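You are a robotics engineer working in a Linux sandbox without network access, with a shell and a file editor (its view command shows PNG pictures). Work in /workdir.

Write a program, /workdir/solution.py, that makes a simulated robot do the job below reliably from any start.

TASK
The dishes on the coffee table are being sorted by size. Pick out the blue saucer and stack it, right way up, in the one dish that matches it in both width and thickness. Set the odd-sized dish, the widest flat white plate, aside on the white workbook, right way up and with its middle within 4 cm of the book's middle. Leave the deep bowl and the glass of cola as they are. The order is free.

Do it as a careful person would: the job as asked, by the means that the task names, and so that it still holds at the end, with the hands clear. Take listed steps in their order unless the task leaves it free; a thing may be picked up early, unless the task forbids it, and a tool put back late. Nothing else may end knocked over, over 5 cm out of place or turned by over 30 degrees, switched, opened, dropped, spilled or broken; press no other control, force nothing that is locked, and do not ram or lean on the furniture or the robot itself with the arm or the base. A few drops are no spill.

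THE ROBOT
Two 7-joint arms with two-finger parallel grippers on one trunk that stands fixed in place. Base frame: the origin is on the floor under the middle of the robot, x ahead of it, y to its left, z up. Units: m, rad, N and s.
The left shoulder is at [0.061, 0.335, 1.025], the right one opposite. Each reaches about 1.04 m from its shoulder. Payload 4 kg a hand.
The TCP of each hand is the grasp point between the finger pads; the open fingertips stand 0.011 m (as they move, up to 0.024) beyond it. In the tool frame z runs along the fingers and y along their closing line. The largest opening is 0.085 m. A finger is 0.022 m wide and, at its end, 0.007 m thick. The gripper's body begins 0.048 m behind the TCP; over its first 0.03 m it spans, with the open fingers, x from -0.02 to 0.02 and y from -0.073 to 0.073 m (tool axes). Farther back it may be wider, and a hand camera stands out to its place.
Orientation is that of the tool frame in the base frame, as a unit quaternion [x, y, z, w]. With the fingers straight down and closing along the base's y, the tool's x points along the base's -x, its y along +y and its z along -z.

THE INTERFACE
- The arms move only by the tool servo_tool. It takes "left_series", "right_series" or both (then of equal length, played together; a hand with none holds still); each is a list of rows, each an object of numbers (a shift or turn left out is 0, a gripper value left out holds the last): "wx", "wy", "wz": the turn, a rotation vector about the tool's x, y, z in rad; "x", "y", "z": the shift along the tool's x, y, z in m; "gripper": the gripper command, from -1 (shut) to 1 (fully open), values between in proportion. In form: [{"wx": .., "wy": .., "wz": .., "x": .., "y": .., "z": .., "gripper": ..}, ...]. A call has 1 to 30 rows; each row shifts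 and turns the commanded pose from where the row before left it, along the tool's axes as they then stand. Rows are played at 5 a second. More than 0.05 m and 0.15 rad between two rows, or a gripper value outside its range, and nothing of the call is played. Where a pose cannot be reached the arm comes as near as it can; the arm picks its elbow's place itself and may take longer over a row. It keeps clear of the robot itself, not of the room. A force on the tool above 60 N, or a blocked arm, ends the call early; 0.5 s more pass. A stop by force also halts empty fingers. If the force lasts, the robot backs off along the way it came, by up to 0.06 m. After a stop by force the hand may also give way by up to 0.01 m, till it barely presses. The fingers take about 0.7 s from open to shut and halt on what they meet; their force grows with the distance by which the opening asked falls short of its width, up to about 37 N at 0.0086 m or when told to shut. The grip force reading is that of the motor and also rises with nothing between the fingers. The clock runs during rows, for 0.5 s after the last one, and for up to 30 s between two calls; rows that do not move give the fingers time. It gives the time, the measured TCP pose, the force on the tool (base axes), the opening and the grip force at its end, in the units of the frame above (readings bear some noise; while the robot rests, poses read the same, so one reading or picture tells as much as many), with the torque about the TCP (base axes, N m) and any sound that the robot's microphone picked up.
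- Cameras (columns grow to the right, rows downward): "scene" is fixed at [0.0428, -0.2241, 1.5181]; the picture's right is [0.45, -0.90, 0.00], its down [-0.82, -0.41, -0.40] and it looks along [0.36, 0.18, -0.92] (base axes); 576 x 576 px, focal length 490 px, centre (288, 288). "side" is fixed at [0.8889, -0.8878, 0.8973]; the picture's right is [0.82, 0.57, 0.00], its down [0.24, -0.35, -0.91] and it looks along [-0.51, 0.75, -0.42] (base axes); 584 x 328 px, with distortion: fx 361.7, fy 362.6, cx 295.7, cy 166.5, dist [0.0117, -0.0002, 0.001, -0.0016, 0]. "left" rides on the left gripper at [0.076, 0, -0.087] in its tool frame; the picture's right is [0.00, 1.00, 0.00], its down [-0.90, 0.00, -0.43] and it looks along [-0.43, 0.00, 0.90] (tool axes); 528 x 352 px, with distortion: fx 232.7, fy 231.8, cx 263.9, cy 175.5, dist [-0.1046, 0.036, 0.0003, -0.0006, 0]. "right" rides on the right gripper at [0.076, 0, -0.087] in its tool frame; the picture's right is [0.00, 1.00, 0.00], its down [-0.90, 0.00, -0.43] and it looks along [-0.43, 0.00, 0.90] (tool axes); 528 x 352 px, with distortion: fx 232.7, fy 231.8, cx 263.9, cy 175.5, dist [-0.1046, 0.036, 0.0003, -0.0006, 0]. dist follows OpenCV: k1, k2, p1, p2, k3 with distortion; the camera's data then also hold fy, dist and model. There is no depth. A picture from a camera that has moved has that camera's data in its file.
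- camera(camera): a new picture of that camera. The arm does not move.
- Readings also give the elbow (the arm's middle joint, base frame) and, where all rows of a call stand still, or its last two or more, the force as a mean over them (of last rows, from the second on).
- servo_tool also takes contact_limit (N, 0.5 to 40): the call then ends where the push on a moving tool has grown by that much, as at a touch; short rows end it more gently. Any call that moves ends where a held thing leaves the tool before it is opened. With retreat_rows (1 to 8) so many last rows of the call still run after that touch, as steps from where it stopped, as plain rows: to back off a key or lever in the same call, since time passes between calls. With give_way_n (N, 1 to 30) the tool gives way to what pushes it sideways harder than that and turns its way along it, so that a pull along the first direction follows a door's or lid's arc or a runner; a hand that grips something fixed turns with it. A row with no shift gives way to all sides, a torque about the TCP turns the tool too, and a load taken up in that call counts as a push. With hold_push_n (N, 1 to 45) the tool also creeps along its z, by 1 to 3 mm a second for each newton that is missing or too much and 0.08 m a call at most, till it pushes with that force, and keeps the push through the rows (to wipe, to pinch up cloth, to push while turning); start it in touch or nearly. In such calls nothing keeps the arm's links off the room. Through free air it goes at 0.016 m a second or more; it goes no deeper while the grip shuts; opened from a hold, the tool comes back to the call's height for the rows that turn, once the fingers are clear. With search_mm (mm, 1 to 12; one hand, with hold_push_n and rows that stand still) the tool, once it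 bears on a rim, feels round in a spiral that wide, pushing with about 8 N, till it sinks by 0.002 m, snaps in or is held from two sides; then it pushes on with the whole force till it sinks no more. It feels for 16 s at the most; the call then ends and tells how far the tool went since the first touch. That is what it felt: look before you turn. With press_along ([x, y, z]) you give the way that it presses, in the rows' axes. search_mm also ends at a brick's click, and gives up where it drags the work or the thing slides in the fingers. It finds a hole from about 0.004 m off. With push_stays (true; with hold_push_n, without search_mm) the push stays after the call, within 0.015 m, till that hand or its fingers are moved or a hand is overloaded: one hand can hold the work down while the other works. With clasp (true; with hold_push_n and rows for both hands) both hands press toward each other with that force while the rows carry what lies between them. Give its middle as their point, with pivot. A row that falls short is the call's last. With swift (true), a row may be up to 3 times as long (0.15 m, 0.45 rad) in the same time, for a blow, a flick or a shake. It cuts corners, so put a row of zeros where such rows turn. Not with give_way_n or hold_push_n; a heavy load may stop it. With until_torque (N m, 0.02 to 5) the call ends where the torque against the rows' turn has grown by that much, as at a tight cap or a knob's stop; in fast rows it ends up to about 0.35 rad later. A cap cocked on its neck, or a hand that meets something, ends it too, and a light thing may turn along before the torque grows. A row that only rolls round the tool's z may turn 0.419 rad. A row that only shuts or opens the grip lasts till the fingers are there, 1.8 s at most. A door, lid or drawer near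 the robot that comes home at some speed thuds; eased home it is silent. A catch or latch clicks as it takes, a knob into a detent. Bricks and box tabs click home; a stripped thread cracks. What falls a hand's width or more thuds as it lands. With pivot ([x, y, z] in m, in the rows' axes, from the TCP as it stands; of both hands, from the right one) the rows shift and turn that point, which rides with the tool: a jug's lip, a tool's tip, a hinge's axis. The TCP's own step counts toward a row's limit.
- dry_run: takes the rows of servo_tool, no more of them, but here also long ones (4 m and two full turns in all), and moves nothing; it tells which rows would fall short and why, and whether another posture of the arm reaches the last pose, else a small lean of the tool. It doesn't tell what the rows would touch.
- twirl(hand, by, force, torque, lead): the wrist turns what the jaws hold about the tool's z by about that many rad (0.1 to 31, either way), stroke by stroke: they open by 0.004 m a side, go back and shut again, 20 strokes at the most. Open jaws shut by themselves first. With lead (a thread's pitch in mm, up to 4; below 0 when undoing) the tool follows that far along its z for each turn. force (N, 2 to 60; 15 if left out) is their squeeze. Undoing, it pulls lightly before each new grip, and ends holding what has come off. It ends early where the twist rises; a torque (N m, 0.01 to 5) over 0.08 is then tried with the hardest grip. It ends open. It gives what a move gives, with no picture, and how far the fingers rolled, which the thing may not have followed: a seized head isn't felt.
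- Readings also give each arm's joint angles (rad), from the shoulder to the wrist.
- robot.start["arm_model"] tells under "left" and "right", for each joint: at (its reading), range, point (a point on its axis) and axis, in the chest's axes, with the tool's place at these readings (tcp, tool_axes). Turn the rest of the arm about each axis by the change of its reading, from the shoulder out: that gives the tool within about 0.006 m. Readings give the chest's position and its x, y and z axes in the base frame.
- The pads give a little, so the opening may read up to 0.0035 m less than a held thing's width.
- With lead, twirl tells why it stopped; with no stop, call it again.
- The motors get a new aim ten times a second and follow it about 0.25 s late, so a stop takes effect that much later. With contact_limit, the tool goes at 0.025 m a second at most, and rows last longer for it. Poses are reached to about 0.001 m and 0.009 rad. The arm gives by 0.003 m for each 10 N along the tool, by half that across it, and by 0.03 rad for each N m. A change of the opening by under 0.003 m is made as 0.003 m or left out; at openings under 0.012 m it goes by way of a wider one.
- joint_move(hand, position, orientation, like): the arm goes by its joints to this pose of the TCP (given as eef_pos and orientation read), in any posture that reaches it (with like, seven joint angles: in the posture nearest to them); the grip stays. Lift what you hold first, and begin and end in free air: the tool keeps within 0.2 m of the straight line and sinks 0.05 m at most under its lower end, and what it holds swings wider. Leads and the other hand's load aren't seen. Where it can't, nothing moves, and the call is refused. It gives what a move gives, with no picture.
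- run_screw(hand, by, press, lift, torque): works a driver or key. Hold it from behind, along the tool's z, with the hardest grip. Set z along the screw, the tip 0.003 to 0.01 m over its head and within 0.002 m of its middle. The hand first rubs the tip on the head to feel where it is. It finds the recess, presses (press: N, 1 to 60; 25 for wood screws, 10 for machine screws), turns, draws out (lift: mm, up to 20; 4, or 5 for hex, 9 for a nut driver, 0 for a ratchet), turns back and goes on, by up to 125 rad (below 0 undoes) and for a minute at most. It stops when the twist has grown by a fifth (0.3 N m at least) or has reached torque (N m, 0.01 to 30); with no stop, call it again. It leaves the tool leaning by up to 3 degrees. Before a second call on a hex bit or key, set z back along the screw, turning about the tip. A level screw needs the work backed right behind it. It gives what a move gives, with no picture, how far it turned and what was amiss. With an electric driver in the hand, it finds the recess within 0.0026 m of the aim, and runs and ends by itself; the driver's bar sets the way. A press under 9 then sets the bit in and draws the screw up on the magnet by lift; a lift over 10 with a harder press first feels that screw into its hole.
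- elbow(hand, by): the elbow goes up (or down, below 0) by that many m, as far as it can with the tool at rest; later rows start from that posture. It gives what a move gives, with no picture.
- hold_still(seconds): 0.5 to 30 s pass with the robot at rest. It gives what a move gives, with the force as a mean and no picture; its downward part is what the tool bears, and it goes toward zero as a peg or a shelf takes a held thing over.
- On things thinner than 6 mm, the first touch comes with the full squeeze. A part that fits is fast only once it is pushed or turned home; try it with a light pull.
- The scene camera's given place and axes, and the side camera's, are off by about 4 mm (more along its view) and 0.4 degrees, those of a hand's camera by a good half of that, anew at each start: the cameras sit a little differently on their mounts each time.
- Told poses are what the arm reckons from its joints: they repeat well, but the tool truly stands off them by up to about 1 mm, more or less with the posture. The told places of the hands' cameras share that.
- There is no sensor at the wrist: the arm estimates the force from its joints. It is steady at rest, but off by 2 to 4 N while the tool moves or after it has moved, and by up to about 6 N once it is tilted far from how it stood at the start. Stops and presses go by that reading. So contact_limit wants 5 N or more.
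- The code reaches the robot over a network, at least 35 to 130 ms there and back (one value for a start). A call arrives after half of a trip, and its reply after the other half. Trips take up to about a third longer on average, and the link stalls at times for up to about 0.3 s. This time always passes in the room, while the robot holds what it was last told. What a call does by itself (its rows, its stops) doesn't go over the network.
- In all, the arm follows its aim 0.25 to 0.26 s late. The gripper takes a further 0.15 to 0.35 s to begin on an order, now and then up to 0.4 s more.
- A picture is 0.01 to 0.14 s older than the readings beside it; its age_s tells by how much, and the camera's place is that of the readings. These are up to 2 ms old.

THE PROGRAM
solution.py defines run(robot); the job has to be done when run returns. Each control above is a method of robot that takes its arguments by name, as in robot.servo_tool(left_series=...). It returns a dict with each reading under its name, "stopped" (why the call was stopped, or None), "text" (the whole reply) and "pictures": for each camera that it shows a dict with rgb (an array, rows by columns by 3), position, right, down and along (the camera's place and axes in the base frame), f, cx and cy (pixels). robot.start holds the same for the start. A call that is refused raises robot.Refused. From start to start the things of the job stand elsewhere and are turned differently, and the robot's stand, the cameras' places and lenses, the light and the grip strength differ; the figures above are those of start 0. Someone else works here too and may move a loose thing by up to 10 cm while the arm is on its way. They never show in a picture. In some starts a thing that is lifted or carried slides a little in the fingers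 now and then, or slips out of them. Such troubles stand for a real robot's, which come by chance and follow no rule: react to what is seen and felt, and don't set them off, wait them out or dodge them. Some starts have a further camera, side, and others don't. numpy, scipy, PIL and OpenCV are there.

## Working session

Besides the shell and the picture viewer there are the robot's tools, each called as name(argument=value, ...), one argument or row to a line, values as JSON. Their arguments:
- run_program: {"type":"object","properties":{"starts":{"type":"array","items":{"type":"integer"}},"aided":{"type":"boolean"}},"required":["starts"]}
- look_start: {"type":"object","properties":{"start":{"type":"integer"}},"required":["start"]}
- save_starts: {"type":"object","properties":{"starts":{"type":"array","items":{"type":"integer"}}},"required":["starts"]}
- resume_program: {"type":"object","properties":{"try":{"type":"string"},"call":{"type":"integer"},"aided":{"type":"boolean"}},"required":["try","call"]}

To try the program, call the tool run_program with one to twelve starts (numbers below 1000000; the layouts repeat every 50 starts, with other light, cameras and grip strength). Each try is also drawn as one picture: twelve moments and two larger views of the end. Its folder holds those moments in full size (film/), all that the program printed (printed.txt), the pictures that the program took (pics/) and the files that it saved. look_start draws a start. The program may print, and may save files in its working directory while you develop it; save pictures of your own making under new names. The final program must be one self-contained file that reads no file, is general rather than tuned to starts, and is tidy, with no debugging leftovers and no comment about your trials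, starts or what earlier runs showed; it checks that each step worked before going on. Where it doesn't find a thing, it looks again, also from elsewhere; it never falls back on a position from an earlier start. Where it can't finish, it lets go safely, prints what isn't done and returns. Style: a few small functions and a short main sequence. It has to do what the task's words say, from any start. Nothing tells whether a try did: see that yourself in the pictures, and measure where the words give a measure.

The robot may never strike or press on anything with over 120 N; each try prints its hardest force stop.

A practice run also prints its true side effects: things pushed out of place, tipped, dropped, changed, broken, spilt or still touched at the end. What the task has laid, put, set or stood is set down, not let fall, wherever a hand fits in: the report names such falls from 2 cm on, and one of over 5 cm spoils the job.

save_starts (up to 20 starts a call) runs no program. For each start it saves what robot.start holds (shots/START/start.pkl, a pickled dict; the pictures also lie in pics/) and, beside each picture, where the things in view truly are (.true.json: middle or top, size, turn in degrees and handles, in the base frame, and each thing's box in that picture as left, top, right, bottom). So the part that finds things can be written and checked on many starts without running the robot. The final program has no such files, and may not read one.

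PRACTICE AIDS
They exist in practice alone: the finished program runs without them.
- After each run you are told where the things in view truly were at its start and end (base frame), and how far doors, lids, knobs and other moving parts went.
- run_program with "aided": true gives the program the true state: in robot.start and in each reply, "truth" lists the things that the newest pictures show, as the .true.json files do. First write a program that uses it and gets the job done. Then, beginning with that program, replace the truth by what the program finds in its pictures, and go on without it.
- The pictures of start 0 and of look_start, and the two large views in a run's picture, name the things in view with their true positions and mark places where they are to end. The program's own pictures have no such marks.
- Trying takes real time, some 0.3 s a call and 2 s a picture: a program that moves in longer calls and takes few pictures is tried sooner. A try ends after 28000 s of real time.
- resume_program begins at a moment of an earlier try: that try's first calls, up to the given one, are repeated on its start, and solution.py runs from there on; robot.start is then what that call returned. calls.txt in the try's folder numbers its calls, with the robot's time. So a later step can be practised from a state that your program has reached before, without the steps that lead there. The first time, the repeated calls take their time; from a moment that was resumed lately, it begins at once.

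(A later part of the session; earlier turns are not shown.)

```bash
cd /workdir/dev; cat p_move.py p_arm.py
```

```text
# ---------------------------------------------------------------- the hand's ways
# A stance is the TCP's x, y and z, the fingers' heading and their pitch below the level. Grip axes
# point left, from the lower finger to the upper one, and along the fingers. The camera sits on
# the left for side 1 and on the right for side -1.

RISE = np.array([0, 0, 1, 0, 0])
TIP = 0.024                     # how far the fingertips stand beyond the TCP
PICK_PITCH, CARRY_PITCH = np.radians(48), np.radians(31)
PICK_GAP, RELEASE_GAP = 0.020, 0.014
BITE, NUDGE = 0.021, 0.009      # rim between the pads; how far the lower pad may push the dish
WORST, DRY_RUNS = 60, 40        # cost above which a plan is not tried; how many are tried
CLEARANCE, BERTH = 0.018, 0.008  # under a carried dish; between the hand and things beside the dish


def wrapped(angle):
    return (angle + np.pi) % (2 * np.pi) - np.pi


def grip_axes(stance):
    heading, pitch = stance[..., 3], stance[..., 4]
    left = np.stack([-np.sin(heading), np.cos(heading), 0 * heading], -1)
    along = np.stack([np.cos(heading) * np.cos(pitch), np.sin(heading) * np.cos(pitch), -np.sin(pitch)], -1)
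    return np.stack([left, np.cross(along, left), along], -1)


def placed(points, stance):
    """Points given in grip axes, in the base frame."""
    return stance[..., None, :3] + points @ np.swapaxes(grip_axes(stance), -1, -2)


def hand_points(side, gap):
    """The underside of the hand, in grip axes: lower finger, knuckle, body, camera and wrist."""
    back = np.array([0, 0.007, 0.015, 0.023, 0.031, 0.039, 0.046, 0.058, 0.070, 0.082, 0.093])
    below = np.interp(back, [0, 0.007, 0.031, 0.046, 0.093], [0.0062, 0.012, 0.013, 0.029, 0.056])
    finger = [(x, -gap / 2 - d, TIP - s) for s, d in zip(back, below) for x in (-0.011, 0, 0.011)]
    body = [(side * x, -0.05, z) for x in (-0.05, 0, 0.05, 0.1) for z in (-0.14, -0.18, -0.22)]
    camera = [(side * x, -0.025, z) for x in (0.05, 0.08, 0.11) for z in (-0.06, -0.09, -0.12)]
    return np.array(finger + body + camera)


@dataclass
class Hold:
    """How a dish sits in the hand: its centre and axes, in grip axes."""
    dish: Thing
    centre: np.ndarray
    axes: np.ndarray

    @classmethod
    def expected(cls, dish):
        cos, sin = np.cos(dish.shape.wall), np.sin(dish.shape.wall)
        axes = np.array([[0, 1, 0], [sin, 0, cos], [cos, 0, -sin]])
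        return cls(dish, [0, 0, TIP - BITE] + axes @ [dish.shape.half[0], 0, 0.0015], axes)

    @classmethod
    def seen(cls, dish, stance):
        axes = grip_axes(stance)
        return cls(dish, (dish.centre - stance[:3]) @ axes, axes.T @ dish.axes)

    def dish_at(self, stance):
        return replace(self.dish, centre=placed(self.centre[None], stance)[0], lean=grip_axes(stance)[:2] @ self.axes[:, 2])

    @property
    def sound(self):
        """The dish is seen in the hand, and hangs little lower than it should."""
        lowest = [placed(hold.points, np.array([0, 0, 0, 0, CARRY_PITCH]))[:, 2].min()
                  for hold in (Hold.expected(self.dish), self)]
        return self.dish.score > SEEN and lowest[0] - lowest[1] < 0.013

    @property
    def points(self):
        return self.centre + underside(self.dish.shape) @ self.axes.T


def sunk(points, stance, things):
    """How far each stance has to rise for the points to clear the things."""
    points = placed(points, stance)
    return (relief(things, points) - points[..., 2]).max(-1)


def with_berth(things, place):
    """The things, with those that are not under this place made taller so that the hand keeps off them."""
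    return [replace(thing, centre=thing.centre + BERTH * UP * (relief([thing], place, 0.03) == TABLE))
            for thing in things]


def way_in(dish, others, heading, side):
    """Stances that slide the lower finger under the rim, and the bite that they give (0: no way in)."""
    ahead = np.array([np.cos(heading), np.sin(heading), 0])
    inward = ahead - UP * (ahead[:2] @ dish.lean)
    rim = dish.centre - dish.shape.half[0] * inward / np.linalg.norm(inward)
    edge = rim[2] - 0.001 - 0.011 * abs(np.cross(ahead, np.append(dish.lean, 0))[2])
    past, slope = np.arange(-0.030, 0.036, 0.002), np.tan(PICK_PITCH)
    tips = rim + np.outer(past, ahead)
    tips[:, 2] = edge - np.minimum((past + 0.009) * slope, BITE * np.sin(PICK_PITCH))
    way = np.column_stack([tips, np.full((len(past), 2), (heading, PICK_PITCH))])
    way[:, :3] = placed(np.array([[0, PICK_GAP / 2, -TIP]]), way)[:, 0]
    spare = np.interp(past, [0.015, 0.021], [0.0016, 0])      # a touch on a plate's wall would tip it
    rise = np.maximum(sunk(hand_points(side, PICK_GAP), way, with_berth(others, dish.centre)) + spare, 0)
    way[:, 2] += rise
    under = edge - tips[:, 2] - rise
    end = np.argmax(past - under / slope >= NUDGE)
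    enters = under[(past >= -0.001) & (past <= past[end])].min(initial=1) > 0.002
    return way[:end + 1], enters * max(under[end], 0) / np.sin(PICK_PITCH)


def way_down(hold, target, others, heading, side):
    """Stances that set the dish on the target's middle (the first) and draw the opened fingers out."""
    ahead = np.array([np.cos(heading), np.sin(heading), 0, 0, 0])
    stance = np.array([0, 0, 0, heading, CARRY_PITCH])
    stance[:3] = target.centre - placed(hold.centre[None], stance)[0]
    way = stance + np.outer(0.005 - np.arange(0, 0.040, 0.003), ahead)
    way[:, 2] += sunk(hand_points(side, RELEASE_GAP), way, with_berth(others, target.centre)) + 0.0015
    way[:, 2] = np.maximum.accumulate(way[::-1, 2])[::-1]
    return way


def way_over(hold, start, end, others, side):
    """Stances that carry the dish low and straight from over one stance's place to over the other's."""
    way = np.linspace(start, end, 15)
    way[:, 4] = CARRY_PITCH
    centres = placed(hold.centre[None], way)[:, 0]
    way[:, :2] += (np.linspace(centres[0], centres[-1], len(way)) - centres)[:, :2]
    way[:, 2] = TABLE
    way[:, 2] += sunk(np.vstack([hold.points, hand_points(side, 0)]), way, others).max() + CLEARANCE
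    return way


def standing_off(stance):
    """Where the hand waits and looks before it reaches in."""
    return stance + [-0.02 * np.cos(stance[3]), -0.02 * np.sin(stance[3]), 0.045, 0, 0]


# ---------------------------------------------------------------- choosing arm and headings

class Trouble(Exception):
    """A step did not work out."""


def forward(model, joints):
    """Tool place, tool axes, joint points and joint axes for many sets of joint angles."""
    turn, shift = np.tile(np.eye(3), (len(joints), 1, 1)), np.tile(model["chest"], (len(joints), 1))
    points, axes = [], []
    for point, axis, change in zip(model["point"], model["axis"], (joints - model["at"]).T):
        points.append(turn @ point + shift)
        axes.append(turn @ axis)
        turn = turn @ Rotation.from_rotvec(np.outer(change, axis)).as_matrix()
        shift = points[-1] - turn @ point
    return turn @ model["tcp"] + shift, turn @ model["tool_axes"].T, np.stack(points, 1), np.stack(axes, 1)


def links(tcp, tool, points):
    """Points along the forearm and the hand."""
    fore, hand = np.linspace(points[:, 3], points[:, 5], 5), np.linspace(points[:, 5], tcp, 6)[1:5]
    return np.swapaxes(np.concatenate([fore, hand, [tcp + tool @ [0.07, 0, -0.19]]]), 0, 1)


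def strain(model, joints, ways, side, other_arm):
    """Follows the ways with the arm's model; the cost is high near a joint's end or the robot itself."""
    low, high = model["range"].T
    joints, worst = np.tile(joints, (len(ways), 1)), np.zeros(len(ways))
    for stance in np.swapaxes(ways, 0, 1):
        aim = grip_axes(stance) * [side, side, 1]
        for _ in range(3):
            tcp, tool, points, axes = forward(model, joints)
            miss = np.hstack([stance[:, :3] - tcp, Rotation.from_matrix(aim @ np.swapaxes(tool, 1, 2)).as_rotvec()])
            gain = np.concatenate([np.cross(axes, tcp[:, None] - points), axes], 2)
            step = np.linalg.solve(np.swapaxes(gain, 1, 2) @ gain + 1e-4 * np.eye(6), miss[..., None])
            joints = np.clip(joints + (gain @ step)[..., 0], low, high)
        body = links(tcp, tool, points)
        beam = np.linalg.norm(np.maximum(np.abs(body - [0.03, 0, 0.71]) - [0.12, 0.46, 0.035], 0), axis=2)
        trunk = np.linalg.norm(np.maximum(np.abs(body[:, 2:] - [0.03, 0, 0.55]) - [0.08, 0.38, 0.55], 0), axis=2)
        other = np.linalg.norm(body[:, :, None] - other_arm, axis=3).min((1, 2)) - 0.08
        room = np.minimum.reduce([beam.min(1), trunk.min(1), other])
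        margin = np.minimum(joints - low, high - joints).min(1)
        cost = np.maximum(0.35 - margin, 0) / 0.03 + np.maximum(0.12 - room, 0) / 0.005
        worst = np.maximum(worst, cost + 20 * ((np.linalg.norm(miss[:, :3], axis=1) > 0.02) | (room < 0.05)))
    return worst


def exposure(stance, side, things):
    """Cost of a stance that puts the hand beyond the outermost things, or on the far side of the dish."""
    camera, wrist = placed(np.array([[0.09 * side, 0, -0.09], [0, 0, -0.31]]), stance)
    span = [thing.centre[1] for thing in things]
    outside = max(wrist[1] - max(span) - 0.02, min(span) - wrist[1] - 0.02, 0)
    return outside / 0.015 + max(wrist[0] - stance[0], 0) / 0.015 + max(camera[0] - stance[0], 0) / 0.04


def transit(start, end, shoulder):
    """From the hand's post to a slanted stance: it turns upright first, and slants on the way down."""
    out = np.array([max(end[0] + 0.06, 0.48), end[1]]) - shoulder[:2]
    out *= min(1, 0.64 / np.linalg.norm(out))
    middle = np.append(shoulder[:2] + out, (0.69, end[3], np.pi / 2))
    return np.vstack([np.linspace(start, middle, 7), np.linspace(middle, end, 5)[1:]])


def way_up(hold, stance, others, side):
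    """Where the dish is lifted to; the hand flattens as it rises, so the dish stays nearly level."""
    return way_over(hold, stance, stance, others, side)[0]


def landings(hold, target, others, side):
    """Ways down onto the target from all round, each with its cost."""
    ways = [way_down(hold, target, others, heading, side) for heading in np.radians(np.arange(0, 360, 15))]
    lowest = min(way[0, 2] for way in ways)
    costs = [exposure(way[0], side, others) + (way[0, 2] - lowest) / 0.002 for way in ways]
    return sorted(zip(costs, ways), key=lambda landing: landing[0])[:12]


def deliveries(hold, start, ends, others, side):
    """For each landing: its cost, the whole way from start until the hand is clear again, and its stance."""
    for cost, down in ends:
        turn = wrapped(down[0, 3] - start[3])
        down = down + [0, 0, 0, start[3] + turn - down[0, 3], 0]
        over = way_over(hold, start, down[0], others, side)
        way = np.vstack([over, over[-1] + 0.04 * RISE, down[0], standing_off(down[-1])])
        yield cost + abs(turn) + (over[0, 2] - TABLE) / 0.01, way, down[0]


def rated(arm, other, side, options):
    """The options, each a cost, a way and the stance that it is about, with this arm's strain added."""
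    costs, ways, stances = zip(*options)
    costs = strain(arm.model, arm.joints, np.array(ways), side, other.links()) + costs
    return [(cost, arm, side, way, stance) for cost, way, stance in zip(costs, ways, stances)]


def best_in_reach(options):
    """The arm, side and stance of the cheapest option that passes the robot's dry run."""
    for cost, arm, side, way, stance in sorted(options, key=lambda option: option[0])[:DRY_RUNS]:
        if cost < WORST and arm.could(way, side):
            return arm, side, stance
    raise Trouble("no way is in reach")


def plan_pick(arms, dish, target, others, tried):
    """The arm, camera side and heading that suit both pick and set-down, by choice not those tried before."""
    hold, options = Hold.expected(dish), []
    for side in (1, -1):
        ends, picks = landings(hold, target, others, side), []
        for turn in np.radians(np.arange(-300, 301, 15)):
            way, bite = way_in(dish, others, side * np.pi / 2 + turn, side)
            cost = exposure(way[-1], side, others + [dish]) + (BITE - bite) / 0.0015 + 0.4 * abs(turn)
            if bite > 0.016 and cost < 25:
                picks += [(cost + more, way, rest) for more, rest, _ in deliveries(hold, way[-1], ends, others, side)]
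        for arm, other in (arms, arms[::-1]) if picks else ():
            start = arm.stance(side, side * np.pi / 2)
            options += rated(arm, other, side, [
                (cost + 3 * tried.count((arm, side, way[0, 3])),
                 np.vstack([transit(start, standing_off(way[0]), arm.shoulder), way[-1], rest]), way[0])
                for cost, way, rest in picks])
    arm, side, stance = best_in_reach(options)
    return arm, side, stance[3]


def plan_landing(arm, other, hold, target, others):
    """The best stance in which to set the dish down, from where the hand now holds it."""
    options = deliveries(hold, arm.now, landings(hold, target, others, arm.side), others, arm.side)
    return best_in_reach(rated(arm, other, arm.side, options))[2]


def plan_nudge(arms, dish):
    """The arm and the upright stance that put the shut fingertips just over the dish's bottom."""
    options = []
    for arm, other in (arms, arms[::-1]):
        turns = np.radians(np.arange(-90, 91, 30))
        stances = [np.append(dish.centre + (TIP - 0.011) * UP, (arm.heading + turn, np.pi / 2)) for turn in turns]
        options += rated(arm, other, arm.side, [
            (abs(turn) + 10 * np.linalg.norm(arm.post - dish.centre),
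             np.vstack([np.linspace(arm.now, stance + 0.26 * RISE, 4), stance + 0.13 * RISE, stance]), stance)
            for turn, stance in zip(turns, stances)])
    return best_in_reach(options)[::2]


# ---------------------------------------------------------------- the robot

FREE, LADEN, FINE = 0.04, 0.016, 0.004      # longest step of a row
GUARD = 12                                  # newtons of push that end a move close to the things


class Arm:
    def __init__(self, cell, hand):
        self.cell, self.hand, self.side, self.heading = cell, hand, 1, np.pi / 2
        self.model = {key: np.array(value, float) for key, value in cell.reading["arm_model"][hand].items()}
        self.model["axis"] /= np.linalg.norm(self.model["axis"], axis=1, keepdims=True)
        self.model["chest"] = np.array(cell.reading["chest position"])
        self.shoulder, self.post, self.shut = self.model["point"][1], self.now[:3], False

    def read(self, name):
        return np.array(self.cell.reading[f"{self.hand}_{name}"])

    @property
    def joints(self):
        return self.read("joint angles")

    @property
    def tool(self):
        return Rotation.from_quat(self.read("orientation")).as_matrix()

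    @property
    def now(self):
        return self.stance(self.side, self.heading)

    @property
    def holding(self):
        return self.shut and self.read("finger_gap") > 0.0004

    def stance(self, side, near):
        left, along = side * self.tool[:, 0], self.tool[:, 2]
        heading = near + wrapped(np.arctan2(-left[0], left[1]) - near)
        pitch = np.arctan2(-along[2], along[:2] @ [np.cos(heading), np.sin(heading)])
        return np.append(self.read("eef_pos"), (heading, pitch))

    def links(self):
        tcp, tool, points, _ = forward(self.model, self.joints[None])
        return np.vstack([links(tcp, tool, points)[0], tcp])

    def play(self, rows, **options):
        self.cell.reading = self.cell.robot.servo_tool(**{f"{self.hand}_series": rows}, **options)
        return not self.cell.reading["stopped"]

    def grip(self, gap):
        self.play([{"gripper": gap / 0.0425 - 1}])
        self.shut = gap == 0

    def rows(self, stances, side, longest_turn):
        place, tool, rows = self.read("eef_pos"), self.tool, []
        for stance in stances:
            turn = Rotation.from_matrix(tool.T @ (grip_axes(stance) * [side, side, 1])).as_rotvec()
            turn /= max(np.linalg.norm(turn) / longest_turn, 1)
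            row = np.append((stance[:3] - place) @ tool, turn)
            rows.append(dict(zip(("x", "y", "z", "wx", "wy", "wz"), row.tolist())))
            place, tool = stance[:3], tool @ Rotation.from_rotvec(turn).as_matrix()
        return rows

    def could(self, way, side):
        reply = self.cell.robot.dry_run(**{f"{self.hand}_series": self.rows(way, side, np.pi)})
        return "every row is in reach" in reply["text"]

    def reaches(self, way, step, **options):
        """Moves through the stances; tells whether it got to the last one."""
        stances = []
        for start, end in zip([self.now, *way], way):
            length = max(np.linalg.norm((end - start)[:3]), np.linalg.norm((end - start)[3:]) / 3.3)
            stances += list(np.linspace(start, end, int(length / step) + 2)[1:])
        for first in range(0, len(stances), 20):
            if first and np.linalg.norm(stances[first - 1][:3] - self.now[:3]) > 0.008:
                return False
            part = stances[first:first + 20]
            self.heading = part[-1][3]
            if not self.play(self.rows(part, self.side, 0.145), **options):
                return False
        return np.allclose(self.now, way[-1], rtol=0, atol=[0.008, 0.008, 0.008, 0.1, 0.1])

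    def follow(self, way, step, **options):
        if not self.reaches(way, step, **options):
            raise Trouble(f"the {self.hand} hand did not get there: {self.cell.reading['stopped'] or 'out of reach'}")

    def go_to_post(self):
        """Backs out, then rises and turns to look down on the table."""
        post = np.append(self.post, (self.side * np.pi / 2, np.pi / 2))
        if self.now[4] < 1.3:
            self.reaches([standing_off(self.now)], LADEN)
            way = transit(post, self.now, self.shoulder)[::-1][1:]
        else:
            way = [np.append(self.now[:2], (post[2], *self.now[3:])), post]
        if not self.reaches(way, FREE):
            self.reaches([np.append(self.now[:2], (post[2], *self.now[3:]))], FREE)
            if self.now[2] > 0.74:
                with suppress(self.cell.robot.Refused):
                    self.cell.reading = self.cell.robot.joint_move(
                        hand=self.hand, position=post[:3].tolist(), orientation=[0, 1, 0, 0],
                        like=self.model["at"].tolist())
        self.heading = post[3]
        if not self.shut:
            self.grip(0)
```

```bash
cd /workdir/dev; cat p_task.py; cat dev_log.py; cat inj_truth.py inj_drop.py inj_off.py
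```

```text
class Cell:
    """The robot, its newest readings and what it has seen."""

    def __init__(self, robot):
        self.robot, self.reading, self.eyes = robot, robot.start, Eyes()
        self.found, self.tried = set(), []
        self.arms = [Arm(self, hand) for hand in HANDS]
        self.things, self.others = self.eyes.things, self.eyes.others
        self.eyes.update(robot.start["pictures"])
        x, y, _ = self.things["plate"].centre if "plate" in self.things else (0.5, 0, 0)
        self.middle = np.array([np.clip(x, 0.42, 0.6), 0.6 * y, 0])

    def look(self, held=()):
        self.eyes.update({name: self.robot.camera(camera=name)["pictures"][name] for name in CAMERAS}, held)

    def look_at(self, arm, hold):
        """Looks with the dish in the hand; gives how it sits there now."""
        name = hold.dish.name
        self.things[name] = hold.dish_at(arm.now)
        self.look({name: [hold.dish_at(arm.now + [0, 0, 0, 0, droop]) for droop in np.arange(-0.1, 0.35, 0.1)]})
        return Hold.seen(self.things[name], arm.now)

    def survey(self):
        """Looks with both hands up and clear, from one pair of posts after another until all is seen well."""
        best = np.zeros(len(SHAPES))
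        for post in POSTS:
            for arm in self.arms:
                arm.post = self.middle + np.multiply(post, (1, HANDS[arm.hand], 1))
                if np.linalg.norm(arm.now[:3] - arm.post) > 0.02:
                    arm.go_to_post()
            self.look()
            best = np.maximum(best, [self.eyes.score(name) for name in SHAPES])
            if best.min() > CLEAR:
                break
        self.found = {name for name, score in zip(SHAPES, best) if score > SEEN}


# ---------------------------------------------------------------- the job

STEPS = (("blue saucer", "white saucer", 0.008), ("plate", "workbook", 0.025))      # what, where, how near
POSTS = ((0, 0.33, 0.85), (0.06, 0.45, 0.82), (-0.02, 0.22, 0.88))                  # ahead, aside, height
TRIES = 6


def pick(cell, arm, name, heading, wary):
    """Takes the dish by its rim and lifts it; gives how it sits in the hand."""
    def way():
        return way_in(cell.things[name], cell.others(name), heading, arm.side)

    arm.grip(PICK_GAP)
    arm.follow(transit(arm.now, standing_off(way()[0][0]), arm.shoulder)[1:], FREE)
    cell.look()
    stances, bite = way()
    moved = np.linalg.norm(standing_off(stances[0])[:3] - arm.now[:3]) > 0.02
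    if moved or bite < 0.013 or (wary and cell.eyes.score(name) < SEEN):
        raise Trouble(f"the {name} is not where it was")
    arm.follow(stances[:1], FINE, contact_limit=GUARD)
    arm.reaches(stances[1:], FINE, contact_limit=GUARD)
    arm.grip(0)
    if not arm.holding:
        raise Trouble(f"the fingers missed the {name}")
    hold = Hold.expected(cell.things[name])
    arm.follow([way_up(hold, arm.now, cell.others(name), arm.side)], 0.006)
    return hold


def carry(cell, arm, hold, goal, wary):
    """Brings the dish over the goal, if wary only in a sound hold; gives how it then sits in the hand."""
    name, other = hold.dish.name, cell.arms[arm is cell.arms[0]]
    for moves in range(5):
        hold = cell.look_at(arm, hold)
        if not arm.holding:
            raise Trouble(f"the {name} slipped out")
        off = apart(cell.things[name], cell.things[goal])
        if moves and off < 0.012:
            return hold
        if off > 0.04 or not moves:
            if wary and not hold.sound:
                raise Trouble(f"the {name} hangs badly")
            landing = plan_landing(arm, other, hold, cell.things[goal], cell.others(name))
        else:
            landing = way_down(hold, cell.things[goal], cell.others(name), arm.now[3], arm.side)[0]
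        arm.follow(way_over(hold, arm.now, landing, cell.others(name), arm.side), LADEN)
    raise Trouble(f"the {name} did not get over the {goal}")


def set_down(cell, arm, hold, target):
    """Lowers the dish onto the target's middle, opens a little and draws the fingers out."""
    down = way_down(hold, target, cell.others(hold.dish.name), arm.now[3], arm.side)
    arm.reaches([np.append(down[0, :2], arm.now[2:]), down[0]], FINE, contact_limit=GUARD)
    down[:, 2] += max(arm.now[2] - down[0, 2], 0)
    cell.things[hold.dish.name] = hold.dish_at(arm.now)
    arm.grip(RELEASE_GAP)
    arm.reaches(down[1:], FINE)


def transfer(cell, name, goal, wary):
    """Moves the dish onto the goal. If that fails on the way, the dish is set down where it is."""
    arm, side, heading = plan_pick(cell.arms, cell.things[name], cell.things[goal], cell.others(name), cell.tried)
    cell.tried.append((arm, side, heading))
    arm.side, arm.heading = side, side * np.pi / 2
    try:
        hold = pick(cell, arm, name, heading, wary)
        hold = carry(cell, arm, hold, goal, wary)
        set_down(cell, arm, hold, cell.things[goal])
    finally:
        if arm.holding:
            hold = Hold.expected(cell.things[name])
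            set_down(cell, arm, hold, hold.dish_at(arm.now))
        arm.go_to_post()


def nudge(cell, name, goal):
    """Slides a saucer that lies askew in its twin to the middle, with the shut fingertips on its bottom."""
    arm, stance = plan_nudge(cell.arms, cell.things[name])
    try:
        arm.follow([stance + 0.26 * RISE, stance + 0.03 * RISE], FREE)
        arm.reaches([stance], FINE, contact_limit=GUARD)
        arm.reaches([arm.now] * 8 + [np.append(cell.things[goal].centre[:2], arm.now[2:])], FINE, hold_push_n=6)
    finally:
        arm.go_to_post()


def undone(cell):
    """The steps that the newest survey does not show as done."""
    def done(name, goal, near):
        dish, target = cell.things[name], cell.things[goal]
        return apart(dish, target) < near and np.linalg.norm(dish.lean) < 0.2

    return [(name, goal) for name, goal, near in STEPS if not ({name, goal} <= cell.found and done(name, goal, near))]


def possible(cell, name, goal):
    """Both things are found, and the plate is moved only once the saucer is off it."""
    if not {name, goal, "blue saucer"} <= cell.found:
        return False
    return name != "plate" or apart(cell.things["blue saucer"], cell.things[name]) > 0.16


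def run(robot):
    cell, tries = Cell(robot), {name: 0 for name, _, _ in STEPS}
    cell.survey()
    while steps := [step for step in undone(cell) if tries[step[0]] < TRIES and possible(cell, *step)]:
        name, goal = steps[0]
        tries[name] += 1
        try:
            if name == "blue saucer" and cell.eyes.stacked():
                nudge(cell, name, goal)
            else:
                transfer(cell, name, goal, wary=tries[name] < TRIES - 1)
        except (Trouble, robot.Refused) as trouble:
            print(f"Trouble: {trouble}.")
        cell.survey()
    for name, goal in undone(cell):
        print(f"Not done: the {name} is not seen to lie in the middle of the {goal}.")


import pickle
def _log(*a): print(*a,file=open('log.txt','a'))
_N={'side plate':'plate','workbook':'workbook','cereal bowl':'bowl'}
_S={'n':0,'T':{}}
def _truth(r):
    out=''
    for t in r.get('truth',[]):
        if 'centre' not in t or t['name'] not in (*_N,'saucer'): continue
        key=_N.get(t['name']) or 'saucer'
        c=np.array(t['centre'])
        if not any(np.linalg.norm(c-o)<.002 for o in _S['T'].get(key,[])[-(4 if key=='saucer' else 1):]):
            _S['T'].setdefault(key,[]).append(c); out+=f" [{key} {c.round(3)} tilt {t.get('tilt')}]"
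    return out
def _look(self,held=()):
    rep={c:self.robot.camera(camera=c) for c in CAMERAS}
    pics={c:rep[c]['pictures'][c] for c in CAMERAS}; truth=[]
    for r in rep.values(): truth+=[t for t in r.get('truth',[]) if 'centre' in t and not any(t['centre']==u['centre'] for u in truth)]
    pickle.dump(dict(held={n:[t.pose for t in held[n]] for n in held},pics=pics,before={n:t.pose for n,t in self.things.items()},mounts=self.eyes.mounts.copy(),doubt=self.eyes.doubt.copy(),truth=truth,reading={k:v for k,v in self.reading.items() if k!='pictures'}),open(f"look{_S['n']:02d}.pkl",'wb'))
    self.eyes.update(pics,held)
    out=f"LOOK {_S['n']} t={self.reading['time']:.0f} held={list(held)[0] if held else None}"; _S['n']+=1
    for n,t in self.things.items():
        mid=t.centre-t.axes[:,2]*t.shape.height/2
        out+=f"\n      {n:12} {t.score:.2f} {mid.round(4)} tilt {np.degrees(np.linalg.norm(t.lean)):.0f}"
        c=[u for u in truth if (_N.get(u['name']) or u['name'])==(n if t.shape is not SAUCER else 'saucer')]
        if c:
            u=min(c,key=lambda u:np.linalg.norm(mid-u['centre'])); out+=f"  err {((mid-u['centre'])*1e3).round(1)} true tilt {u.get('tilt')}"
    _log(out)
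Cell.look=_look
_play=Arm.play
def _p(self,rows,**o):
    ok=_play(self,rows,**o); r=self.cell.reading
    _log(f"  {r['time']:6.1f} {self.hand} {len(rows)} rows {'G' if 'gripper' in rows[0] else ''} {o or ''} at {self.now[:3].round(4)} h {np.degrees(self.now[3]):.0f} p {np.degrees(self.now[4]):.0f} gap {self.read('finger_gap')} f {self.read('ft_force').round(0)} {r['stopped'] or ''} {r.get('sound') or ''}{_truth(r)}")
    return ok
Arm.play=_p
_plan=plan_pick
def plan_pick(*a):
    p=_plan(*a); _log('PLAN',a[1].name,p and (p[0].hand,p[1],round(np.degrees(p[2])))); return p
_could=Arm.could
def _c(self,way,side):
    ok=_could(self,way,side); _log('DRY',self.hand,side,len(way),np.degrees(way[[0,len(way)//2,-1],3]).round(),ok); return ok
Arm.could=_c

def run(robot):
    import pickle as pk
    class C: pass
    cell=C(); cell.robot=robot; cell.reading=dict(robot.start); 
    r=robot.hold_still(seconds=0.5); cell.reading={**pk.load(open('/workdir/shots/3/start.pkl','rb')),**r}
    arm=Arm(cell,'left'); arm.side=-1; arm.heading=np.radians(-75)
    def show(tag):
        r=robot.camera(camera='scene')
        print(tag,cell.reading['time'],arm.now.round(3),arm.read('finger_gap'),arm.read('gripper_force'),arm.read('ft_force').round(1),arm.read('torque').round(2),[(t.get('centre'),t.get('tilt')) for t in r.get('truth',[]) if t['name'] in ('side plate',) and 'centre' in t])
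    show('start')
    a=arm.now; a[2]=.5248; b=np.array([.495,-.2834,.5248,np.radians(-60),CARRY_PITCH])
    way=np.linspace(a,b,15)
    arm.reaches(way[:1],LADEN); show('up')
    arm.reaches(way[1:2],LADEN); show('on')
    for k in range(5):
        cell.reading=robot.hold_still(seconds=0.5); show('still')
    for k in range(2,6):
        arm.reaches(way[k:k+1],LADEN); show('on')

_follow=Arm.follow; _D=set()
def _f(self,way,step,**o):
    if step==LADEN and self.holding and len(way)==15:
        name=min(LOOSE,key=lambda n:-self.cell.things[n].centre[2])
        if name not in _D:
            _D.add(name); rng=np.random.default_rng(int(abs(way[0][0])*1e6)+SEED); k=rng.integers(3,14)
            _log('INJECT drop',name,k/14)
            _follow(self,way[:k+1],step); self.grip(0.03); self.reaches([self.now-[.035*np.cos(self.now[3]),.035*np.sin(self.now[3]),0,0,0]],FREE); self.grip(0)
            raise Trouble('injected drop')
    _follow(self,way,step,**o)
Arm.follow=_f
SEED=0

_sd=set_down; _I={'n':0}
def set_down(cell,arm,hold,target):
    if _I['n']==0:
        _I['n']=1; rng=np.random.default_rng(int(abs(target.centre[1])*1e5)); a=rng.uniform(0,6.28); r=rng.uniform(.011,.03)
        _log('INJECT',r,np.degrees(a))
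        target=replace(target,centre=target.centre+[r*np.cos(a),r*np.sin(a),0])
    _sd(cell,arm,hold,target)
STEPS=STEPS[:1]
```

```bash
cd /workdir; ls; ls tries 2>/dev/null | tail -30; cat dev/rep.py; cat dev/picks.sh
```

```text
dev
pics
runs
shots
solution.py
start0
import sys,glob,re,os
for d in sorted(glob.glob(f'/workdir/runs/{sys.argv[1]}_*'),key=lambda d:int(re.search(r'start(\d+)',d).group(1))):
    L=open(d+'/log.txt').read().split('\n') if os.path.exists(d+'/log.txt') else []
    plans=[l[5:] for l in L if l.startswith('PLAN')]
    stops=[l.strip()[:230] for l in L if re.search(r'f \[[^\]]*\] +[a-zA-Z]',l)]
    print(d.split('/')[-1],'looks',sum(l.startswith('LOOK') for l in L),plans,open(d+'/printed.txt').read().strip().replace('\n',' / '))
    for s in stops: print('     ',s)
for d in /workdir/runs/$1_*/; do awk -v d=$(basename $d) '/contact_limit.: 12/{prev2=prev; prev=$0} /rows G/ && prev ~ /p 4[78]/ {split(prev2,c," gap "); split(prev,a," gap "); split($0,b," gap "); getline n; split(n,e," gap "); print d, substr(c[2],1,24),"|",substr(a[2],1,24), "|", substr(b[2],1,24), "|", substr(e[2],1,7); prev=""}' $d/log.txt; done
```

```bash
cd /workdir; ls runs | tail -30; for d in $(ls -d runs/* | tail -4); do echo == $d; ls $d; cat $d/printed.txt; done
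```

```text
020_start2
020_start24
020_start25
020_start5
020_start75
021_start25
022_start0
022_start10
022_start125
022_start19
022_start25
022_start75
023_start19
024_start19
025_start17
025_start19
025_start69
025_start7
025_start75
025_start8
026_start1
026_start11
026_start13
026_start14
026_start3
026_start6
026_start69
026_start9
027_start3
028_start3
== runs/026_start69
calls.txt
film
film.png
log.txt
look00.pkl
look01.pkl
look02.pkl
look03.pkl
look04.pkl
look05.pkl
look06.pkl
look07.pkl
look08.pkl
look09.pkl
look10.pkl
look11.pkl
pics
printed.txt
solution.py
Trouble: injected drop.
Trouble: injected drop.
== runs/026_start9
calls.txt
film
film.png
log.txt
look00.pkl
look01.pkl
look02.pkl
look03.pkl
look04.pkl
look05.pkl
look06.pkl
look07.pkl
look08.pkl
look09.pkl
look10.pkl
look11.pkl
look12.pkl
look13.pkl
look14.pkl
pics
printed.txt
solution.py
Trouble: injected drop.
Trouble: injected drop.
Trouble: the left hand did not get there: out of reach.
== runs/027_start3
calls.txt
film
film.png
log.txt
pics
printed.txt
solution.py
[ 0.4   -0.045  0.524 -1.291  0.556] [('side plate', [0.426, -0.137, 0.48], 21), ('workbook', [0.543, -0.367, 0.457], 0)]
[ 0.416 -0.081  0.525 -1.262  0.563] [('side plate', [0.447, -0.178, 0.501], 8), ('workbook', [0.543, -0.367, 0.457], 0)]
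[ 0.429 -0.119  0.525 -1.213  0.554] [('side plate', [0.464, -0.214, 0.501], 7), ('workbook', [0.543, -0.367, 0.457], 0)]
[ 0.444 -0.154  0.524 -1.182  0.556] [('side plate', [0.482, -0.248, 0.5], 8), ('workbook', [0.543, -0.367, 0.457], 0)]
[ 0.46  -0.192  0.525 -1.142  0.549] [('side plate', [0.502, -0.284, 0.502], 7), ('workbook', [0.543, -0.367, 0.457], 0)]
[ 0.472 -0.228  0.524 -1.104  0.547] [('side plate', [0.517, -0.32, 0.502], 7), ('workbook', [0.543, -0.367, 0.457], 0)]
[ 0.488 -0.266  0.525 -1.063  0.543] [('side plate', [0.537, -0.355, 0.502], 7), ('workbook', [0.543, -0.367, 0.457], 0)]
[ 0.495 -0.283  0.525 -1.045  0.539] [('side plate', [0.545, -0.371, 0.503], 7), ('workbook', [0.543, -0.367, 0.457], 0)]
== runs/028_start3
calls.txt
film
film.png
log.txt
pics
printed.txt
solution.py
start 180.0 [ 0.394 -0.026  0.509 -1.312  0.565] 0.0039 23.4 [-1.6  0.6 -4.4] [ 0.13  0.1  -0.13] [([0.419, -0.122, 0.484], 9)]
up 181.1 [ 0.393 -0.027  0.525 -1.312  0.565] 0.0039 23.6 [-1.   0.9 -5.6] [-0.07  0.08 -0.34] [([0.418, -0.122, 0.5], 9)]
on 182.5 [ 0.401 -0.044  0.523 -1.289  0.566] 0.0059 25.0 [-0.7  0.6 -4.5] [ 0.17 -0.03 -0.12] [([0.427, -0.141, 0.492], 13)]
still 183.7 [ 0.402 -0.044  0.524 -1.288  0.558] 0.0039 22.7 [-1.9  0.  -4.9] [ 0.14 -0.08 -0.21] [([0.428, -0.143, 0.5], 7)]
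still 184.9 [ 0.401 -0.044  0.524 -1.289  0.56 ] 0.0039 22.6 [-1.9 -0.1 -4.7] [ 0.16 -0.07 -0.21] [([0.428, -0.143, 0.5], 7)]
still 186.1 [ 0.401 -0.044  0.524 -1.289  0.56 ] 0.0039 23.1 [-2.  -0.1 -4.6] [ 0.18 -0.08 -0.21] [([0.428, -0.143, 0.5], 7)]
still 187.3 [ 0.401 -0.044  0.524 -1.289  0.56 ] 0.0039 22.8 [-1.9 -0.1 -4.7] [ 0.16 -0.08 -0.21] [([0.428, -0.143, 0.5], 7)]
still 188.5 [ 0.401 -0.044  0.524 -1.289  0.56 ] 0.0039 22.6 [-1.9 -0.1 -4.6] [ 0.18 -0.08 -0.21] [([0.428, -0.143, 0.5], 7)]
on 189.6 [ 0.408 -0.063  0.524 -1.282  0.561] 0.0039 23.0 [-2.7  1.1 -4.9] [ 0.12 -0.05  0.01] [([0.435, -0.162, 0.5], 7)]
on 190.7 [ 0.416 -0.081  0.526 -1.25   0.559] 0.0039 22.6 [-2.8  1.4 -3.8] [ 0.29  0.03 -0.14] [([0.448, -0.179, 0.501], 7)]
on 191.8 [ 0.423 -0.1    0.524 -1.238  0.56 ] 0.0039 22.5 [-3.1  0.3 -3.3] [0.41 0.13 0.14] [([0.455, -0.197, 0.5], 7)]
on 193.1 [ 0.429 -0.119  0.525 -1.218  0.551] 0.0039 22.7 [-0.9 -0.7 -4.9] [ 0.56  0.05 -0.05] [([0.463, -0.215, 0.501], 7)]
```

```bash
cd /workdir; cat runs/026_start3/log.txt | cut -c1-220 | tail -90
```

```text
      plate        2.97 [ 0.3778 -0.0297  0.46  ] tilt 0  err [0.8 0.3 0. ] true tilt 0
      bowl         2.54 [0.598  0.1308 0.484 ] tilt 0  err [ 1.   0.8 -0. ] true tilt 0
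      white saucer 0.09 [0.3497 0.3073 0.46  ] tilt 0  err [0.7 1.3 0. ] true tilt 0
      workbook     1.48 [ 0.5439 -0.3663  0.457 ] tilt 0  err [0.9 0.7 0. ] true tilt 0
DRY left -1 30 [-90. -75. -75.] True
PLAN plate ('left', -1, -75)
   111.3 left 1 rows G  at [0.4195 0.3128 0.8502] h -90 p 90 gap 0.0199 f [-0. -1. -1.]  
   116.0 left 20 rows   at [0.3361 0.1245 0.5613] h -75 p 48 gap 0.0199 f [-1. -1. -1.]  
LOOK 8 t=116 held=None
      blue saucer  0.18 [0.3513 0.3023 0.4665] tilt 1  err [0.3 0.3 0.5] true tilt 0
      plate        2.65 [ 0.378  -0.0295  0.46  ] tilt 0  err [1.  0.5 0. ] true tilt 0
      bowl         1.78 [0.5985 0.131  0.484 ] tilt 0  err [ 1.5  1.  -0. ] true tilt 0
      white saucer 0.02 [0.3497 0.3073 0.46  ] tilt 0  err [0.7 1.3 0. ] true tilt 0
      workbook     2.34 [ 0.544  -0.3661  0.457 ] tilt 0  err [1.  0.9 0. ] true tilt 0
   121.8 left 13 rows  {'contact_limit': 12} at [0.3427 0.1042 0.5166] h -75 p 48 gap 0.0199 f [-1. -1.  1.]  
   126.4 left 20 rows  {'contact_limit': 12} at [0.3526 0.0666 0.4807] h -75 p 48 gap 0.0199 f [-2.  1. -1.]  
   128.4 left 7 rows  {'contact_limit': 12} at [0.3565 0.0524 0.4784] h -75 p 48 gap 0.0199 f [-1.  1. -2.]   [plate [ 0.38  -0.038  0.46 ] tilt 0]
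   129.6 left 1 rows G  at [0.3561 0.0519 0.4804] h -75 p 47 gap 0.009 f [-2.  2.  1.]   [plate [ 0.381 -0.042  0.462] tilt 2]
   133.2 left 15 rows   at [0.3563 0.0517 0.5092] h -75 p 32 gap 0.0043 f [-1. -0. -4.]   [plate [ 0.382 -0.044  0.484] tilt 9]
LOOK 9 t=133 held=plate
      blue saucer  0.36 [0.3518 0.3014 0.4666] tilt 1  err [ 0.8 -0.6  0.6] true tilt 0
      plate        1.97 [ 0.384  -0.0439  0.4836] tilt 9  err [ 1.   0.1 -0.4] true tilt 9
      bowl         1.80 [0.5986 0.131  0.484 ] tilt 0  err [ 1.6  1.  -0. ] true tilt 0
      white saucer 0.00 [0.3497 0.3073 0.46  ] tilt 0  err [0.7 1.3 0. ] true tilt 0
      workbook     2.32 [ 0.5441 -0.3661  0.457 ] tilt 0  err [1.1 0.9 0. ] true tilt 0
DRY left -1 18 [-75. -65. -60.] True
INJECT drop plate 0.21428571428571427
   137.9 left 7 rows   at [ 0.385  -0.0197  0.5244] h -72 p 31 gap 0.0043 f [-1.  0. -5.]   [plate [ 0.417 -0.115  0.501] tilt 8]
   139.3 left 1 rows G  at [ 0.3853 -0.0193  0.5244] h -72 p 31 gap 0.0304 f [-2.  0. -2.]   [plate [ 0.416 -0.113  0.473] tilt 15]
   140.1 left 1 rows   at [0.3751 0.0143 0.525 ] h -72 p 31 gap 0.03 f [-2. -1. -1.]   [plate [ 0.414 -0.109  0.46 ] tilt 0]
   141.5 left 1 rows G  at [0.375  0.0142 0.5247] h -72 p 31 gap 0.0 f [-2. -2. -1.]  
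   142.9 left 4 rows   at [0.3689 0.0324 0.5699] h -72 p 31 gap 0.0 f [-0. -2. -1.]  
   147.8 left 20 rows   at [0.4183 0.3133 0.8504] h -90 p 90 gap 0.0 f [ 0. -0. -1.]  
LOOK 10 t=148 held=None
      blue saucer  1.54 [0.3516 0.3023 0.4665] tilt 1  err [0.6 0.3 0.5] true tilt 0
      plate        3.00 [ 0.4154 -0.1081  0.46  ] tilt 0  err [1.4 0.9 0. ] true tilt 0
      bowl         2.60 [0.5983 0.1309 0.484 ] tilt 0  err [ 1.3  0.9 -0. ] true tilt 0
      white saucer 0.07 [0.3497 0.3073 0.46  ] tilt 0  err [0.7 1.3 0. ] true tilt 0
      workbook     1.49 [ 0.544 -0.366  0.457] tilt 0  err [1. 1. 0.] true tilt 0
DRY left -1 30 [-90. -75. -75.] True
PLAN plate ('left', -1, -75)
   154.4 left 1 rows G  at [0.4186 0.3128 0.8497] h -90 p 90 gap 0.0199 f [ 0. -0. -1.]  
   159.0 left 20 rows   at [0.3736 0.0474 0.5604] h -75 p 49 gap 0.0199 f [-1.  1. -1.]  
LOOK 11 t=159 held=None
      blue saucer  0.33 [0.3512 0.3019 0.4666] tilt 1  err [ 0.2 -0.1  0.6] true tilt 0
      plate        2.71 [ 0.4156 -0.1082  0.46  ] tilt 0  err [1.6 0.8 0. ] true tilt 0
      bowl         1.75 [0.5985 0.1309 0.484 ] tilt 0  err [ 1.5  0.9 -0. ] true tilt 0
      white saucer 0.00 [0.3497 0.3073 0.46  ] tilt 0  err [0.7 1.3 0. ] true tilt 0
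      workbook     2.11 [ 0.5441 -0.366   0.457 ] tilt 0  err [1.1 1.  0. ] true tilt 0
   164.8 left 13 rows  {'contact_limit': 12} at [0.3792 0.0251 0.5163] h -75 p 48 gap 0.0199 f [-2. -1. -0.]  
   169.4 left 20 rows  {'contact_limit': 12} at [ 0.3901 -0.0131  0.4807] h -75 p 48 gap 0.0199 f [-1.  1. -1.]  
   171.4 left 7 rows  {'contact_limit': 12} at [ 0.3934 -0.0261  0.4784] h -75 p 49 gap 0.0199 f [-1.  2. -1.]   [plate [ 0.416 -0.116  0.46 ] tilt 0]
   172.6 left 1 rows G  at [ 0.394  -0.0266  0.4803] h -75 p 47 gap 0.0086 f [-1.  2.  1.]   [plate [ 0.418 -0.12   0.462] tilt 2]
   176.4 left 15 rows   at [ 0.3937 -0.0263  0.5087] h -75 p 32 gap 0.0039 f [-2.  0. -5.]   [plate [ 0.419 -0.122  0.484] tilt 9]
LOOK 12 t=176 held=plate
      blue saucer  0.41 [0.3512 0.3022 0.4665] tilt 1  err [0.2 0.2 0.5] true tilt 0
      plate        1.80 [ 0.42   -0.1219  0.484 ] tilt 9  err [1.  0.1 0. ] true tilt 9
      bowl         1.81 [0.5985 0.1309 0.484 ] tilt 0  err [ 1.5  0.9 -0. ] true tilt 0
      white saucer 0.00 [0.3497 0.3073 0.46  ] tilt 0  err [0.7 1.3 0. ] true tilt 0
      workbook     1.82 [ 0.5442 -0.3659  0.457 ] tilt 0  err [ 1.2  1.1 -0. ] true tilt 0
DRY left -1 18 [-75. -65. -60.] True
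   183.5 left 20 rows   at [ 0.4628 -0.2002  0.5248] h -65 p 31 gap 0.0039 f [-3. -0. -4.]   [plate [ 0.505 -0.292  0.503] tilt 7] [workbook [ 0.591 -0.464  0.457] tilt 0]
   185.9 left 9 rows   at [ 0.495  -0.2834  0.5225] h -60 p 31 gap 0.0039 f [-2.  0. -4.]   [plate [ 0.544 -0.371  0.5  ] tilt 7]
LOOK 13 t=186 held=plate
      blue saucer  1.00 [0.3517 0.3015 0.4666] tilt 1  err [ 0.7 -0.5  0.6] true tilt 0
      plate        0.99 [ 0.5445 -0.3701  0.5015] tilt 6  err [-0.5  0.9  1.5] true tilt 7
      bowl         1.46 [0.5984 0.1305 0.484 ] tilt 0  err [ 1.4  0.5 -0. ] true tilt 0
      white saucer 0.00 [0.3497 0.3073 0.46  ] tilt 0  err [-1.3  5.3 -6. ] true tilt 0
      workbook     0.74 [ 0.592  -0.4628  0.457 ] tilt 0  err [1.  1.2 0. ] true tilt 0
DRY left -1 18 [-60. -60. -60.] True
   191.9 left 15 rows   at [ 0.5448 -0.3792  0.5203] h -60 p 31 gap 0.0039 f [-3. -0. -4.]   [plate [ 0.595 -0.467  0.498] tilt 7]
LOOK 14 t=192 held=plate
      blue saucer  0.19 [0.3517 0.3015 0.4666] tilt 1  err [ 0.7 -0.5  0.6] true tilt 0
      plate        0.77 [ 0.5963 -0.4667  0.4982] tilt 8  err [ 1.3 -0.7  0.2] true tilt 7
      bowl         1.60 [0.5985 0.1309 0.484 ] tilt 0
      white saucer 0.00 [0.3497 0.3073 0.46  ] tilt 0  err [-1.3  5.3 -6. ] true tilt 0
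      workbook     0.61 [ 0.5921 -0.4633  0.457 ] tilt 0  err [1.1 0.7 0. ] true tilt 0
   196.6 left 9 rows  {'contact_limit': 12} at [ 0.5427 -0.3791  0.4921] h -60 p 30 gap 0.0039 f [-2.  1. -1.]   [plate [ 0.593 -0.467  0.476] tilt 3]
   197.7 left 1 rows G  at [ 0.5431 -0.3792  0.4917] h -60 p 31 gap 0.014 f [-2.  0. -0.]   [plate [ 0.593 -0.467  0.474] tilt 0]
   200.9 left 13 rows   at [ 0.5226 -0.3455  0.4927] h -60 p 31 gap 0.014 f [-1. -2. -1.]  
   202.3 left 4 rows   at [ 0.5123 -0.3274  0.5377] h -60 p 31 gap 0.014 f [-1. -1. -2.]  
   207.1 left 20 rows   at [0.4311 0.1519 0.7956] h -80 p 90 gap 0.014 f [-1. -1. -0.]  
   209.0 left 6 rows   at [0.4191 0.313  0.8511] h -90 p 90 gap 0.014 f [-1. -1. -2.]  
   210.2 left 1 rows G  at [0.4194 0.3127 0.8508] h -90 p 90 gap 0.0 f [-1.  0. -1.]  
LOOK 15 t=210 held=None
      blue saucer  1.54 [0.3517 0.3026 0.4665] tilt 1  err [0.7 0.6 0.5] true tilt 0
      plate        0.61 [ 0.5945 -0.4665  0.474 ] tilt 0  err [1.5 0.5 0. ] true tilt 0
      bowl         2.61 [0.5981 0.131  0.484 ] tilt 0
      white saucer 0.08 [0.3497 0.3073 0.46  ] tilt 0  err [0.7 1.3 0. ] true tilt 0
      workbook     1.03 [ 0.5925 -0.4626  0.457 ] tilt 0  err [1.5 1.4 0. ] true tilt 0
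```

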